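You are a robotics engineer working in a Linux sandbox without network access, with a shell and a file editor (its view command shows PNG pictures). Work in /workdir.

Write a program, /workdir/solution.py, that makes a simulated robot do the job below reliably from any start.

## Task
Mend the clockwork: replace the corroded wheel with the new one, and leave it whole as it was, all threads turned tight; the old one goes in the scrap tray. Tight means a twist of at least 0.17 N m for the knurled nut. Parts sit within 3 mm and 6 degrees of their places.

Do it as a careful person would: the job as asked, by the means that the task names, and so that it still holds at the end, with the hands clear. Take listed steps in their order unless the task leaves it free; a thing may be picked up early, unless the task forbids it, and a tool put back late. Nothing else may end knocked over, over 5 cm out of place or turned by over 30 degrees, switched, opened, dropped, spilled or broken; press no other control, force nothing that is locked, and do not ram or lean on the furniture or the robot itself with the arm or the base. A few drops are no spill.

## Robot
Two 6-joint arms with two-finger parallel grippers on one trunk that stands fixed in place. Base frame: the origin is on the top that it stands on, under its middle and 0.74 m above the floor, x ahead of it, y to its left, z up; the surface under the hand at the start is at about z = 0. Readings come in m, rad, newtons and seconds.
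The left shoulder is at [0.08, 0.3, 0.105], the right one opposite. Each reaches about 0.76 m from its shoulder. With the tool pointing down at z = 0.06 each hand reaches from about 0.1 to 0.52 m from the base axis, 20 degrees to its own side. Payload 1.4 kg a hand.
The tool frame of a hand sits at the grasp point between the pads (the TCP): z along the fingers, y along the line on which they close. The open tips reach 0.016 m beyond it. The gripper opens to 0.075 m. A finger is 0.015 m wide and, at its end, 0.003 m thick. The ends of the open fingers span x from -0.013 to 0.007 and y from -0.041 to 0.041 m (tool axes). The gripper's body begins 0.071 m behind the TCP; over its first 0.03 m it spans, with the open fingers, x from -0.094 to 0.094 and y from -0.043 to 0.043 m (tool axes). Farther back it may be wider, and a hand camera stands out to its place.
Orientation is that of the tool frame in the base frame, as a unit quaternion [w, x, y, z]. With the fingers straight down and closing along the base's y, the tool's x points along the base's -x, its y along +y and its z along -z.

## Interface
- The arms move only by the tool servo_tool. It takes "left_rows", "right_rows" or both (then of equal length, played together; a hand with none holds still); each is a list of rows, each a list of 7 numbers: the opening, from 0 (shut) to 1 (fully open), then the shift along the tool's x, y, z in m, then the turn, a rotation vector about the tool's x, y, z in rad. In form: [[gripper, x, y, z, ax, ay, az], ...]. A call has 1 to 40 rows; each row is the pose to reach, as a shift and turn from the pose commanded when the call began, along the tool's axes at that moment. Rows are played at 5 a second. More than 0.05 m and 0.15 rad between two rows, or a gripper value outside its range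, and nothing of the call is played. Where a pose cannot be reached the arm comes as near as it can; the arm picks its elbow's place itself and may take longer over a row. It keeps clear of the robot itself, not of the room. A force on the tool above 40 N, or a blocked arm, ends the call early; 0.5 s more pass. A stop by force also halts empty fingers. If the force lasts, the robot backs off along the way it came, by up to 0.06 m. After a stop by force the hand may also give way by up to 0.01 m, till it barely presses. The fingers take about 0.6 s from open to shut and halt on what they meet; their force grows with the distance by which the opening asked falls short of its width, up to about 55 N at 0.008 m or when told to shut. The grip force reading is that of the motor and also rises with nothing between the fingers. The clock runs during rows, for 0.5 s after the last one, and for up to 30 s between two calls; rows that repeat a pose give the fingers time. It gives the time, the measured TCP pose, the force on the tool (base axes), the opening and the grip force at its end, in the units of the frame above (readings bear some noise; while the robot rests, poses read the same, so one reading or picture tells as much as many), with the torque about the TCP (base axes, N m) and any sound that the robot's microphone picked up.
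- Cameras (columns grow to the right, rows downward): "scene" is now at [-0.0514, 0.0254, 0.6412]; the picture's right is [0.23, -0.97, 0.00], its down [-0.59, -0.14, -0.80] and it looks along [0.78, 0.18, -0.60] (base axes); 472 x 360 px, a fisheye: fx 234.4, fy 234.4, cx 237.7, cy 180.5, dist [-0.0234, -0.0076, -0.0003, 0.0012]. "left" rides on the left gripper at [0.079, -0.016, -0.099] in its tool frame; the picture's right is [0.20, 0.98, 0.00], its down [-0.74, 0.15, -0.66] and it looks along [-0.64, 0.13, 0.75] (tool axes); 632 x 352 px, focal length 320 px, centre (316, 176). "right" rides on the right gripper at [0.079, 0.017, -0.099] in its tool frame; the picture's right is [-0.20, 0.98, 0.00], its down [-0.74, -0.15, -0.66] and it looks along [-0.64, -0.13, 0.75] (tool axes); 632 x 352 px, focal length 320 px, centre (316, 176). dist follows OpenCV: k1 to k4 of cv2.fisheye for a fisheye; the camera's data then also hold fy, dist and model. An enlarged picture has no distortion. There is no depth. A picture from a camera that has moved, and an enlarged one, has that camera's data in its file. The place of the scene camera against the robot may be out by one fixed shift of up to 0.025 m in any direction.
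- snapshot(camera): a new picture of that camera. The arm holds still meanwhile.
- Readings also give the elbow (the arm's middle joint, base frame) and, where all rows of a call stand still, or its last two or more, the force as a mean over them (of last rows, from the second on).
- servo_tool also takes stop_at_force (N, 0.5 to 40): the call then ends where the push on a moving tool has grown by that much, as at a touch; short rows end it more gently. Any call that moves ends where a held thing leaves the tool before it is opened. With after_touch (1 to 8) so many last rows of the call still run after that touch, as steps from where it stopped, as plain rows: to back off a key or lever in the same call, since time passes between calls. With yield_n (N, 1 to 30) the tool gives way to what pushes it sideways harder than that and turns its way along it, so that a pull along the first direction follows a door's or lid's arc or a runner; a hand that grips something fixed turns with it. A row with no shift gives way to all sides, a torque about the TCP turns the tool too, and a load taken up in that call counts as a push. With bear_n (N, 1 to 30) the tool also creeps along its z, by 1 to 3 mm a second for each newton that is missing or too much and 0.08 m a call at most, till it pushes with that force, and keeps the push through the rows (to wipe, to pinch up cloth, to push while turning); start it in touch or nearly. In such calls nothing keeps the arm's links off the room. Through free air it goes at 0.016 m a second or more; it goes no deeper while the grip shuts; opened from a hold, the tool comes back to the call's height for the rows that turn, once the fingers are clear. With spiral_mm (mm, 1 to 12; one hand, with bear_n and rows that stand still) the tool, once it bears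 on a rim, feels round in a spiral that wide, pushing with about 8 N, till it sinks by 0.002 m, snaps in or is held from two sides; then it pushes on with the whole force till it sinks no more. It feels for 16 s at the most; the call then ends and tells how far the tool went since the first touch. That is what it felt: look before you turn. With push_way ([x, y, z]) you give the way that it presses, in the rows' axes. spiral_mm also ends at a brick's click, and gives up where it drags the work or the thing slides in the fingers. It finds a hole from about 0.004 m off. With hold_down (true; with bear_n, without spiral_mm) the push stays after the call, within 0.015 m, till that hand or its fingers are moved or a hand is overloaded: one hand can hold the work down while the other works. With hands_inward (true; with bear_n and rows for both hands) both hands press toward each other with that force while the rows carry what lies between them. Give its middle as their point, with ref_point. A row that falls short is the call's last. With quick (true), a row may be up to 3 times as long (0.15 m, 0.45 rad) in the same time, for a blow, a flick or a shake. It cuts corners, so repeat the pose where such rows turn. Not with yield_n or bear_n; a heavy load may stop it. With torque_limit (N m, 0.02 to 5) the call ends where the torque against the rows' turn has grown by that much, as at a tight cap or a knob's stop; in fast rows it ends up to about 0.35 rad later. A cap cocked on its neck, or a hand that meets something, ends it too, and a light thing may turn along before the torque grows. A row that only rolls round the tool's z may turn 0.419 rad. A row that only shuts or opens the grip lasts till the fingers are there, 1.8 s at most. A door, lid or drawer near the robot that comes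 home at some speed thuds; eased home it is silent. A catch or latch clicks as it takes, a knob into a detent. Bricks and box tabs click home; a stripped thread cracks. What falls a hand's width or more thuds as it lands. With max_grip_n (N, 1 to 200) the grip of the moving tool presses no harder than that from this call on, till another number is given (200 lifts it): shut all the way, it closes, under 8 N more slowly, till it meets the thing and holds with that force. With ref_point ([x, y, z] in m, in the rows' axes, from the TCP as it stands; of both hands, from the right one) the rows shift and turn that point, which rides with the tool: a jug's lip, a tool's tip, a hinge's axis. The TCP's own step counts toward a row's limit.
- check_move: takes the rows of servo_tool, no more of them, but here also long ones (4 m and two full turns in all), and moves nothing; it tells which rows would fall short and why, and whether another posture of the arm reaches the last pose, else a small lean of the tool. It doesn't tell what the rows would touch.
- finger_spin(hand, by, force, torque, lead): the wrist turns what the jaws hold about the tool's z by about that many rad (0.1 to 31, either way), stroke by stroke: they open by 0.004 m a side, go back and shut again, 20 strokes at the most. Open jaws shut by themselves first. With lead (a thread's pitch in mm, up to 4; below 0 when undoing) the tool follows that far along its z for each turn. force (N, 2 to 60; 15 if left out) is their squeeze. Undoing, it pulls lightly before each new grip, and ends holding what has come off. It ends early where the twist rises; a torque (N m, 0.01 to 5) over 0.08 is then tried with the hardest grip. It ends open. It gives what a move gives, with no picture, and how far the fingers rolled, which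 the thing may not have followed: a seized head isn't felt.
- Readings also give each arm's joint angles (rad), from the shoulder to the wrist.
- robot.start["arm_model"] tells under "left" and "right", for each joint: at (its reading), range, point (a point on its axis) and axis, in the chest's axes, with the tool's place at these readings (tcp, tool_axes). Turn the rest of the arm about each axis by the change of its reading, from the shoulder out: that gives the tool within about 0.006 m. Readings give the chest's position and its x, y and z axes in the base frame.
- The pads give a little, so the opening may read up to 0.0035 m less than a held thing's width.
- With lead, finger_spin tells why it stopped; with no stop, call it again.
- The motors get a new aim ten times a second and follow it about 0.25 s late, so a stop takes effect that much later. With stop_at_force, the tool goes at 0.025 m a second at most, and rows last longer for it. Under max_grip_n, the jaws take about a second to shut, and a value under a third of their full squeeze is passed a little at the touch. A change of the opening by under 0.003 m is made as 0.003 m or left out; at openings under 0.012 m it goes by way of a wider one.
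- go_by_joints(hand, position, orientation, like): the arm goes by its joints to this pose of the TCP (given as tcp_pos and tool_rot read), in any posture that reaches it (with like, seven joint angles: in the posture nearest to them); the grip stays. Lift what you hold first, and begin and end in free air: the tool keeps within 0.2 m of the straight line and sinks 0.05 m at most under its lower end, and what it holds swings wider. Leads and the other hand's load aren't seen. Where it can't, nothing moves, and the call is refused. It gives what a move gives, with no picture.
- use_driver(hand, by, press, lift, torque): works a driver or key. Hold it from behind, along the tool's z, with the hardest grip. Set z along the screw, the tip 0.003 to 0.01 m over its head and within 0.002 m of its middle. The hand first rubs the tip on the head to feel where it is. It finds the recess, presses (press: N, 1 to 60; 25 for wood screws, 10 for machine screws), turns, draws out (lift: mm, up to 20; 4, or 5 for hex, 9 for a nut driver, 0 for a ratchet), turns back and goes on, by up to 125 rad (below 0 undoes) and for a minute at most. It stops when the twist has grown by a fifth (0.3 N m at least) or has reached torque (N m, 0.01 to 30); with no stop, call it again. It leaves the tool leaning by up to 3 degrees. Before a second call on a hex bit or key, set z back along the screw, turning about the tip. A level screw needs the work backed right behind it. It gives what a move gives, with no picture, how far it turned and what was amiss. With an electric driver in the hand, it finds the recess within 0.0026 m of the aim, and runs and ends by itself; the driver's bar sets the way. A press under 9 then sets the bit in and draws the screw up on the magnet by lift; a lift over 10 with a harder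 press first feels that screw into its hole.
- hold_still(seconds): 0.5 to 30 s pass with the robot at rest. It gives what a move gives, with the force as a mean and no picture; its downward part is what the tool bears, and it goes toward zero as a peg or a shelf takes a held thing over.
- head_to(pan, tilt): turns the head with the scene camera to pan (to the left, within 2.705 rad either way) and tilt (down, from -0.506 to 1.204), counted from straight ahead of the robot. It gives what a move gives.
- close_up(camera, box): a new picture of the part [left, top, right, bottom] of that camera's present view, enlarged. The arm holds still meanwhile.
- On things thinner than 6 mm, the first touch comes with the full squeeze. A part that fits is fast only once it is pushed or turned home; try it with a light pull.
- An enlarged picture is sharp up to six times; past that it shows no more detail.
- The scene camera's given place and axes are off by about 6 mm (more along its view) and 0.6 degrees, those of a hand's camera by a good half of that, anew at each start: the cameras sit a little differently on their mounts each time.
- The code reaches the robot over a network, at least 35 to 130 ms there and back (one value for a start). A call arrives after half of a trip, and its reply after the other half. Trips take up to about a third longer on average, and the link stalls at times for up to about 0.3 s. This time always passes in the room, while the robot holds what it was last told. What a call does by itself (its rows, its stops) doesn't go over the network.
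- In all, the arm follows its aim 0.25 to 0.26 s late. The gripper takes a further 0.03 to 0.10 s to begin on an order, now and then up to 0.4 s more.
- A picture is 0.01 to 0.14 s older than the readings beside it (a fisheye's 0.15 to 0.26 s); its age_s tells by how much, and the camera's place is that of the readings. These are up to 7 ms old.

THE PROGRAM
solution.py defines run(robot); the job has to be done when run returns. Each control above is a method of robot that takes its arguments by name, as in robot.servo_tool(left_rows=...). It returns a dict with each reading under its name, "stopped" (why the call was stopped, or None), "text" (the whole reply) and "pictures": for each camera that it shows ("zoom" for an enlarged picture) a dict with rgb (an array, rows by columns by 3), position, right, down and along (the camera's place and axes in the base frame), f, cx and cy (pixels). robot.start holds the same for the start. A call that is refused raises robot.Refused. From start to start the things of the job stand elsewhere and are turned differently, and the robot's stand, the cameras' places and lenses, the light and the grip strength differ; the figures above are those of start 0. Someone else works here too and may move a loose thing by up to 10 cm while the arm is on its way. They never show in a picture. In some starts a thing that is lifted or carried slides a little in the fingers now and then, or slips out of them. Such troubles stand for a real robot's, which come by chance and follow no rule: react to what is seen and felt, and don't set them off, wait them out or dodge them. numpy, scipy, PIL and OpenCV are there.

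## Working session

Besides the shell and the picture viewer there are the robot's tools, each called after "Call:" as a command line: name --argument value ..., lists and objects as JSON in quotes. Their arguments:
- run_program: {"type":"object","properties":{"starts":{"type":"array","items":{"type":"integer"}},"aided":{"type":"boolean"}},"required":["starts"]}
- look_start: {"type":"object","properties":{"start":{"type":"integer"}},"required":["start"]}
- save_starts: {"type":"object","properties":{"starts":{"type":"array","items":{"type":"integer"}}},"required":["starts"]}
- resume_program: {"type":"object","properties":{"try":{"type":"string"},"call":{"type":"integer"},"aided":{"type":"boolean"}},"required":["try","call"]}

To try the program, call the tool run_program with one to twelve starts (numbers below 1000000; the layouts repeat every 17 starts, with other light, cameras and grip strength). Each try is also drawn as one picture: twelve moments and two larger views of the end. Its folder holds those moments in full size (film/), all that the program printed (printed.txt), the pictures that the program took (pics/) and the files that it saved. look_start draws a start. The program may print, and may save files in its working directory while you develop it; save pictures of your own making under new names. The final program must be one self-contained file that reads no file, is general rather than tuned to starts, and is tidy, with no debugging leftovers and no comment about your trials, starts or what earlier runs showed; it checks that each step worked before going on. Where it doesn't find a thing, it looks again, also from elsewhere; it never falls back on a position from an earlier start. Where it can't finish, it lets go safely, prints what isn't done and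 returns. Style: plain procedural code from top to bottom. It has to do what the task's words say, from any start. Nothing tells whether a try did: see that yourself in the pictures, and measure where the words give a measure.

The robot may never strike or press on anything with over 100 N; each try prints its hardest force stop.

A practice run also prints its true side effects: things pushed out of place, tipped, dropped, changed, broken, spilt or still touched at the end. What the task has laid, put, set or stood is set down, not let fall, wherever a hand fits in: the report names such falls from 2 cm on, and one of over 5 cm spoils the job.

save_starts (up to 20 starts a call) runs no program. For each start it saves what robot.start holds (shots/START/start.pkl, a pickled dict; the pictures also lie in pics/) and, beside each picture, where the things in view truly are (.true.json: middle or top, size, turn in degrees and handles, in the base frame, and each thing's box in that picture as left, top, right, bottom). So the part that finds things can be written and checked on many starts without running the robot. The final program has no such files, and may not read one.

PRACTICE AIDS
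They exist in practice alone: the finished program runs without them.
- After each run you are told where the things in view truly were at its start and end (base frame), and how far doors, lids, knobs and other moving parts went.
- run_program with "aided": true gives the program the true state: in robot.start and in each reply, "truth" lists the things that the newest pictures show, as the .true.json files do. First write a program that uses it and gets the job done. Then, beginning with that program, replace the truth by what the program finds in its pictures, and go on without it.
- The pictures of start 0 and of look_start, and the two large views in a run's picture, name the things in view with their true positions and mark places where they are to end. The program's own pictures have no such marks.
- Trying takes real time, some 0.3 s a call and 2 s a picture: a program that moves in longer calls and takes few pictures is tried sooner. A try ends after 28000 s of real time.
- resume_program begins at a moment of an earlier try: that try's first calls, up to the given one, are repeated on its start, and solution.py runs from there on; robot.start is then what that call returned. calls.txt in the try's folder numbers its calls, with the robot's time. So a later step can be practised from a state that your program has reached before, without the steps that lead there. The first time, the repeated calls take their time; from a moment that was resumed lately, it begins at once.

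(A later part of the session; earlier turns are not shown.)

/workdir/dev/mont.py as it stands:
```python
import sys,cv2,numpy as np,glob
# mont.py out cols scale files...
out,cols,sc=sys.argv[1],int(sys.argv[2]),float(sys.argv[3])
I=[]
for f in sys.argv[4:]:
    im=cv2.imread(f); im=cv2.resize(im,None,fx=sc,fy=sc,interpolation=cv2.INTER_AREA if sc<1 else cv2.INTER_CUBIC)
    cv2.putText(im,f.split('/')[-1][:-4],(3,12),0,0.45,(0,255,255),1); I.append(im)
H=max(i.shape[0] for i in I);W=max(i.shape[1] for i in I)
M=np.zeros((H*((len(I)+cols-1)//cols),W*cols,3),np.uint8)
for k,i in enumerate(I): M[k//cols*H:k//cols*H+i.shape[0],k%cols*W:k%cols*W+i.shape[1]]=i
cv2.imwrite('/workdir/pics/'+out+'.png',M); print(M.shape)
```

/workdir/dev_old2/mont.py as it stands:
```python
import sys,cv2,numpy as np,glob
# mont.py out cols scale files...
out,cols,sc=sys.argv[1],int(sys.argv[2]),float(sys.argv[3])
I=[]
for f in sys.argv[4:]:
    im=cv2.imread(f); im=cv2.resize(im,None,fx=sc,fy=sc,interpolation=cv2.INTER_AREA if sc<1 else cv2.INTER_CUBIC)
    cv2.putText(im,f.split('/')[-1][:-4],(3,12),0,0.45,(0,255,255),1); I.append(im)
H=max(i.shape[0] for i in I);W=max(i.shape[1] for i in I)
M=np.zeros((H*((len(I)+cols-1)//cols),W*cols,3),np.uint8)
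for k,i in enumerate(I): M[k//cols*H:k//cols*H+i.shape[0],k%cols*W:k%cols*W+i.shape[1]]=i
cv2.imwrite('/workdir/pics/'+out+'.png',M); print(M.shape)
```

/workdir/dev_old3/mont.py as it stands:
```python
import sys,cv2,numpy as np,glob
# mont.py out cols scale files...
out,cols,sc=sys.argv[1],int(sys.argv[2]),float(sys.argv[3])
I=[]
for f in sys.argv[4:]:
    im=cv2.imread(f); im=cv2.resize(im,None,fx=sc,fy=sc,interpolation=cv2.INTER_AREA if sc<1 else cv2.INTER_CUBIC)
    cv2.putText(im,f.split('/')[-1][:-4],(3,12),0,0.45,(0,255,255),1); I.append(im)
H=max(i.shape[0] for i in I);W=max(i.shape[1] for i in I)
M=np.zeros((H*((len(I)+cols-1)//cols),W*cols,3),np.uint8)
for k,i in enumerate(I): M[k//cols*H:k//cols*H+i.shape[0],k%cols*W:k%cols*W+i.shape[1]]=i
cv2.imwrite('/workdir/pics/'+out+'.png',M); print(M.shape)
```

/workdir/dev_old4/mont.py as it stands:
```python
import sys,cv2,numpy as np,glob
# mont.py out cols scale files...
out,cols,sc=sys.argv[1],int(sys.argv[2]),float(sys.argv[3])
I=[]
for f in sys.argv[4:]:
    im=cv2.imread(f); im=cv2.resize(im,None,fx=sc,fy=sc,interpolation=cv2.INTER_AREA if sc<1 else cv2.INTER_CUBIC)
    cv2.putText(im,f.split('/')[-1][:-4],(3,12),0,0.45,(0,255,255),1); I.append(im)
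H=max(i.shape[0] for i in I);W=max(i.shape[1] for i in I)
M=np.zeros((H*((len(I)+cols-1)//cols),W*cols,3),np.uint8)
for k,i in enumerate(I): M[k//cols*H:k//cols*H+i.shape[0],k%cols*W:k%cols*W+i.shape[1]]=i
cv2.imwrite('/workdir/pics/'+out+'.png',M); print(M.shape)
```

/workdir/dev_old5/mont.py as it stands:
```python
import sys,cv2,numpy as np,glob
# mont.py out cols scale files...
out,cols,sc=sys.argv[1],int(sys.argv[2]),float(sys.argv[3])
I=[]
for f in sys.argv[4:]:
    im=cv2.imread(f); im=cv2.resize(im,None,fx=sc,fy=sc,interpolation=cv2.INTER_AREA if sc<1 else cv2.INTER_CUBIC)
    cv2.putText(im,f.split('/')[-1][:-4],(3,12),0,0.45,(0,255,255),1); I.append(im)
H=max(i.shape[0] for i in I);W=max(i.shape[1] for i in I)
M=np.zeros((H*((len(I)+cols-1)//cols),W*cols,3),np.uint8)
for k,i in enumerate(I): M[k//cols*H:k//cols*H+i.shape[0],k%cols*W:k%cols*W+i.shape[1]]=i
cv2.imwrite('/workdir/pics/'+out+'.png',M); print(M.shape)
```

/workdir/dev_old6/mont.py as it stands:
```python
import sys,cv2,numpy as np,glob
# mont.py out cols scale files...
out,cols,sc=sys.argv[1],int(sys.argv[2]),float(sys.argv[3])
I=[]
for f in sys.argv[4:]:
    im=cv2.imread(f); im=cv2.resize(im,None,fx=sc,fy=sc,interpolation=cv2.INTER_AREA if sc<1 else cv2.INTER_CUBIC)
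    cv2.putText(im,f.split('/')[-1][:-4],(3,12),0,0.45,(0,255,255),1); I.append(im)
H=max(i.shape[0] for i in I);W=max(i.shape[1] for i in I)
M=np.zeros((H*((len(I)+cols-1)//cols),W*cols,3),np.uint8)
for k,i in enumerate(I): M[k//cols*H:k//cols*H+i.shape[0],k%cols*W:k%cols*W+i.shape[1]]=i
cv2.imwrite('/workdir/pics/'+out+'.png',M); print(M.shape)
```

```bash
cd /workdir/dev; ls ../runs/038_start157/pics | grep png; P=../runs/038_start157/pics; python3 mont.py m 2 0.9 $(ls $P/*.png | grep -v scene)
```

```text
614_left.png
615_zoom.png
617_scene.png
618_zoom.png
(850, 1138, 3)
```

View /workdir/pics/m.png

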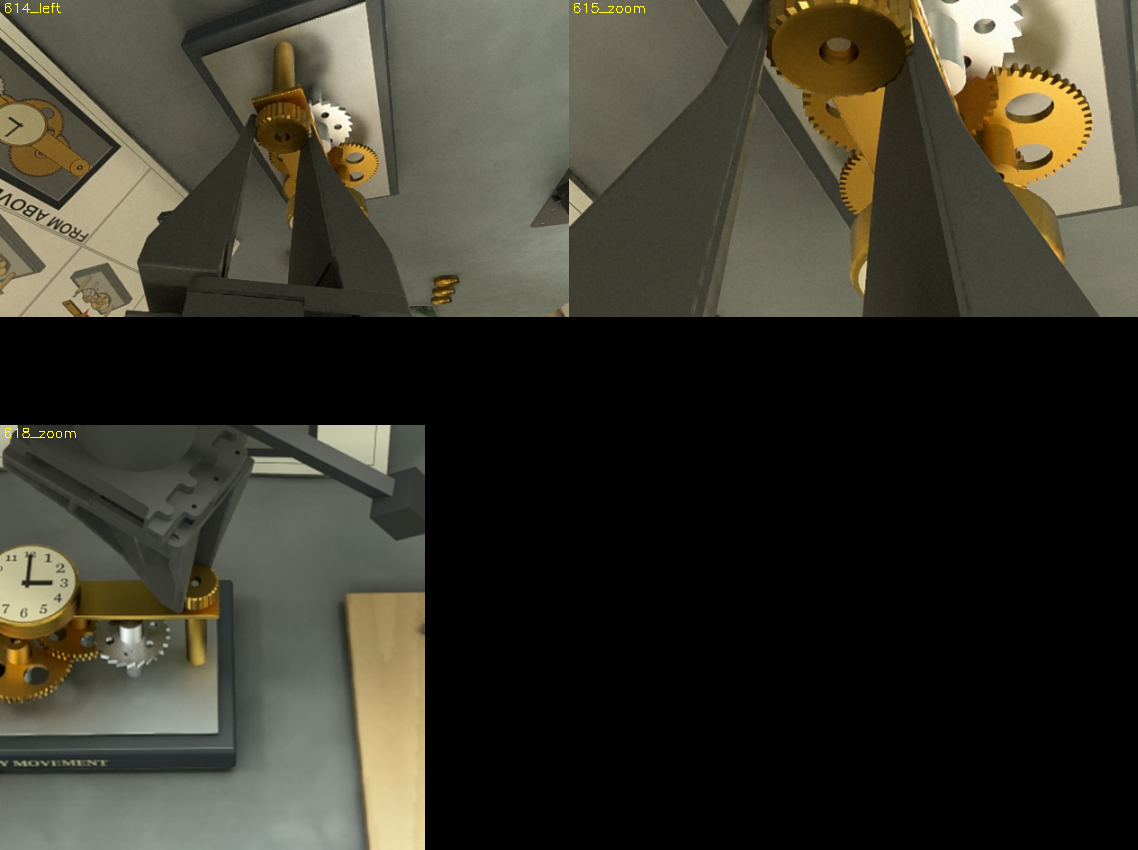

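```bash
cd /workdir/dev; cat > ../solution.py <<'EOF'
import numpy as np
from scipy.spatial.transform import Rotation as Ro
def run(robot):
    hand = "left"
    def show(r):
        R = Ro.from_quat(np.roll(r[hand + "_tool_rot"], -1)).as_matrix()
        print("q6 %.3f twist %.2f z %.4f" % (r[hand + "_joint angles"][6], -np.array(r[hand + "_moment"]) @ R[:, 2], r[hand + "_tcp_pos"][2]), r[hand + "_grip_width"], r["stopped"], [l for l in r["text"].split("\n") if "heard" in l])
        return r
    def vert(r):
        return Ro.from_quat(np.roll(r[hand + "_tool_rot"], -1)).as_matrix()[2]
    r = show(robot.servo_tool(left_rows=[[0, 0, 0, 0, 0, 0, -0.06]] * 2))
    r = show(robot.servo_tool(left_rows=[[0.45, 0, 0, 0, 0, 0, 0]] * 2))
    r = show(robot.servo_tool(left_rows=[[0.45, *(0.003 * vert(r)), 0, 0, 0]] * 2))
    r = show(robot.servo_tool(left_rows=[[0, 0, 0, 0, 0, 0, 0]] * 2))
    for k in range(30):
        r = show(robot.servo_tool(left_rows=[[0, 0, 0, 0, *(-0.1 * vert(r))]] * 2))
    r = show(robot.servo_tool(left_rows=[[0, 0, 0, 0, *(0.06 * vert(r))]] * 2))
    r = show(robot.servo_tool(left_rows=[[0.5, 0, 0, 0, 0, 0, 0]] * 2))
    r = show(robot.servo_tool(left_rows=[[0.5, *(0.03 * vert(r)), 0, 0, 0]] * 2))
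    robot.snapshot(camera="left")
EOF
```

```text
(no output)
```

Call:
resume_program --try "036_start157" --call 564

```text
start 157: the program ran to its end; ended at 688 s after 38 calls; force stops 0; side effects: none; picture: runs/039_start157/film.png
truly, at the start (base frame, m): movement stand middle [0.328, 0.098, 0.048], turned -90.0 degrees; spring barrel middle [0.34, 0.138, 0.043], turned -90.0 degrees; third wheel middle [0.334, 0.075, 0.059], turned -90.0 degrees; escape wheel middle [0.319, 0.045, 0.066], turned -90.0 degrees; new wheel middle [0.11, -0.069, 0.013], turned -179.0 degrees; dial bridge middle [0.328, 0.098, 0.09], turned -90.0 degrees; knurled nut middle [0.328, 0.186, 0.091], turned -90.0 degrees; knurled nut middle [0.328, 0.01, 0.091], turned -90.0 degrees; corroded wheel middle [0.316, 0.107, 0.052], turned -90.0 degrees; movement scrap top [0.395, 0.43, 0.004], turned -90.0 degrees; card carrier middle [0.39, -0.36, 0.029], turned 0.0 degrees; lens board middle [0.3, -0.36, 0.037], turned 0.0 degrees; scrap tray middle [0.395, 0.43, 0.011], turned -90.0 degrees; eye hood middle [0.199, -0.36, 0.031], turned 0.0 degrees; peg board middle [0.28, -0.125, 0.012], turned -90.0 degrees; leaflet middle [0.591, 0.09, 0.133], turned -93.0 degrees
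truly, at the end (base frame, m): movement stand middle [0.328, 0.098, 0.048], turned -90.0 degrees; spring barrel middle [0.34, 0.138, 0.043], turned -90.0 degrees; third wheel middle [0.334, 0.075, 0.059], turned -85.0 degrees; escape wheel middle [0.319, 0.045, 0.066], turned -7.0 degrees; new wheel middle [0.316, 0.107, 0.052], turned -143.0 degrees; dial bridge middle [0.328, 0.097, 0.09], turned -91.0 degrees; knurled nut middle [0.329, 0.186, 0.091], turned 119.0 degrees; knurled nut middle [0.328, 0.01, 0.091], turned 98.0 degrees; dividing fin middle [0.19, -0.5, 0.03], turned -90.0 degrees; peg board middle [0.28, -0.125, 0.012], turned -90.0 degrees; eye hood middle [0.199, -0.36, 0.031], turned 0.0 degrees; lens board middle [0.3, -0.36, 0.037], turned 0.0 degrees; leaflet middle [0.591, 0.09, 0.133], turned -93.0 degrees; card carrier middle [0.39, -0.36, 0.029], turned 0.0 degrees; slide rail middle [0.43, -0.645, 0.011], turned -90.0 degrees
q6 1.824 twist 0.13 z 0.1034 0.0235 None []
q6 1.827 twist -0.04 z 0.1041 0.0335 None []
q6 1.827 twist 0.02 z 0.1074 0.0335 None []
q6 1.822 twist -0.02 z 0.1082 0.0235 None []
q6 1.730 twist 0.10 z 0.1084 0.0235 None []
q6 1.627 twist 0.09 z 0.1084 0.0235 None []
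q6 1.527 twist 0.10 z 0.1081 0.0235 None []
q6 1.426 twist 0.03 z 0.1082 0.0235 None []
q6 1.330 twist 0.03 z 0.1082 0.0235 None []
q6 1.234 twist 0.11 z 0.1079 0.0235 None []
q6 1.131 twist 0.11 z 0.1081 0.0235 None []
q6 1.031 twist 0.09 z 0.1083 0.0235 None []
q6 0.942 twist 0.10 z 0.1081 0.0235 None []
q6 0.841 twist 0.07 z 0.1081 0.0235 None []
q6 0.749 twist 0.10 z 0.1081 0.0235 None []
q6 0.658 twist 0.12 z 0.1080 0.0235 None []
q6 0.564 twist 0.06 z 0.1079 0.0235 None []
q6 0.471 twist 0.14 z 0.1078 0.0235 None []
q6 0.384 twist 0.12 z 0.1079 0.0235 None []
q6 0.298 twist 0.23 z 0.1079 0.0235 None []
q6 0.211 twist 0.24 z 0.1078 0.0235 None []
q6 0.124 twist 0.37 z 0.1077 0.0234 None []
q6 0.044 twist 0.45 z 0.1078 0.0234 None []
q6 -0.042 twist 0.47 z 0.1078 0.0234 None []
q6 -0.140 twist 0.56 z 0.1078 0.0234 None []
q6 -0.246 twist 0.37 z 0.1080 0.0233 None []
q6 -0.339 twist 0.33 z 0.1083 0.0234 None []
q6 -0.422 twist 0.47 z 0.1080 0.0234 None []
q6 -0.518 twist 0.46 z 0.1079 0.0235 None []
q6 -0.632 twist 0.28 z 0.1075 0.0229 None []
q6 -0.717 twist 0.47 z 0.1079 0.0229 None []
q6 -0.845 twist 0.02 z 0.1079 0.0 stopped in row 2 (left hand): the held thing left the tool; the commanded pose is now the measured one []
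q6 -0.944 twist 0.06 z 0.1070 0.0 None []
q6 -1.047 twist 0.02 z 0.1066 0.0 None []
q6 -0.990 twist 0.00 z 0.1063 0.0 None []
q6 -0.991 twist -0.04 z 0.1079 0.038 None []
q6 -0.991 twist 0.01 z 0.1418 0.038 None []
```

```bash
cd /workdir/dev && ls && wc -l *.py
```

```text
T005.pkl
arm.py
ba0.py
ba1.py
ba2.py
ba3.py
base.py
dbg.py
e1.py
e10.py
e11.py
e12.py
e13.py
e14.py
e15.py
e16.py
e17.py
e2.py
e3.py
e4.py
e5.py
e6.py
e7.py
e8.py
e9.py
ed.py
err.py
err2.py
fing.py
fit.py
full.py
inj.py
job.py
kin.py
lg.py
mk
mkf
mont.py
ph.py
plan.py
rs
scene.py
shapes.py
t_aud.py
t_d.py
t_diff.py
t_drag.py
t_false.py
t_flip.py
t_hand.py
t_lag.py
t_nut.py
t_nut2.py
t_nut3.py
t_nut4.py
t_nut5.py
t_one.py
t_plan.py
t_reach.py
t_scene.py
t_set.py
t_spot.py
t_top.py
t_under.py
t_x.py
t_z.py
util.py
vis.py
   326 arm.py
    21 ba0.py
    45 ba1.py
    51 ba2.py
    69 ba3.py
    40 base.py
    73 dbg.py
    31 e1.py
    69 e10.py
    18 e11.py
    43 e12.py
    38 e13.py
    51 e14.py
    42 e15.py
     7 e16.py
    28 e17.py
    34 e2.py
    23 e3.py
    22 e4.py
    26 e5.py
    30 e6.py
    36 e7.py
    18 e8.py
    23 e9.py
     8 ed.py
     8 err.py
    27 err2.py
    57 fing.py
    78 fit.py
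    21 full.py
    21 inj.py
   779 job.py
    34 kin.py
     7 lg.py
    11 mont.py
    25 ph.py
   360 plan.py
   146 scene.py
   106 shapes.py
    18 t_aud.py
    14 t_d.py
    25 t_diff.py
     8 t_drag.py
    12 t_false.py
    17 t_flip.py
    13 t_hand.py
    22 t_lag.py
    15 t_nut.py
    36 t_nut2.py
     6 t_nut3.py
    15 t_nut4.py
    20 t_nut5.py
     8 t_one.py
    25 t_plan.py
    14 t_reach.py
    21 t_scene.py
    14 t_set.py
    24 t_spot.py
     9 t_top.py
    15 t_under.py
    20 t_x.py
    17 t_z.py
    14 util.py
   197 vis.py
  3451 total
```

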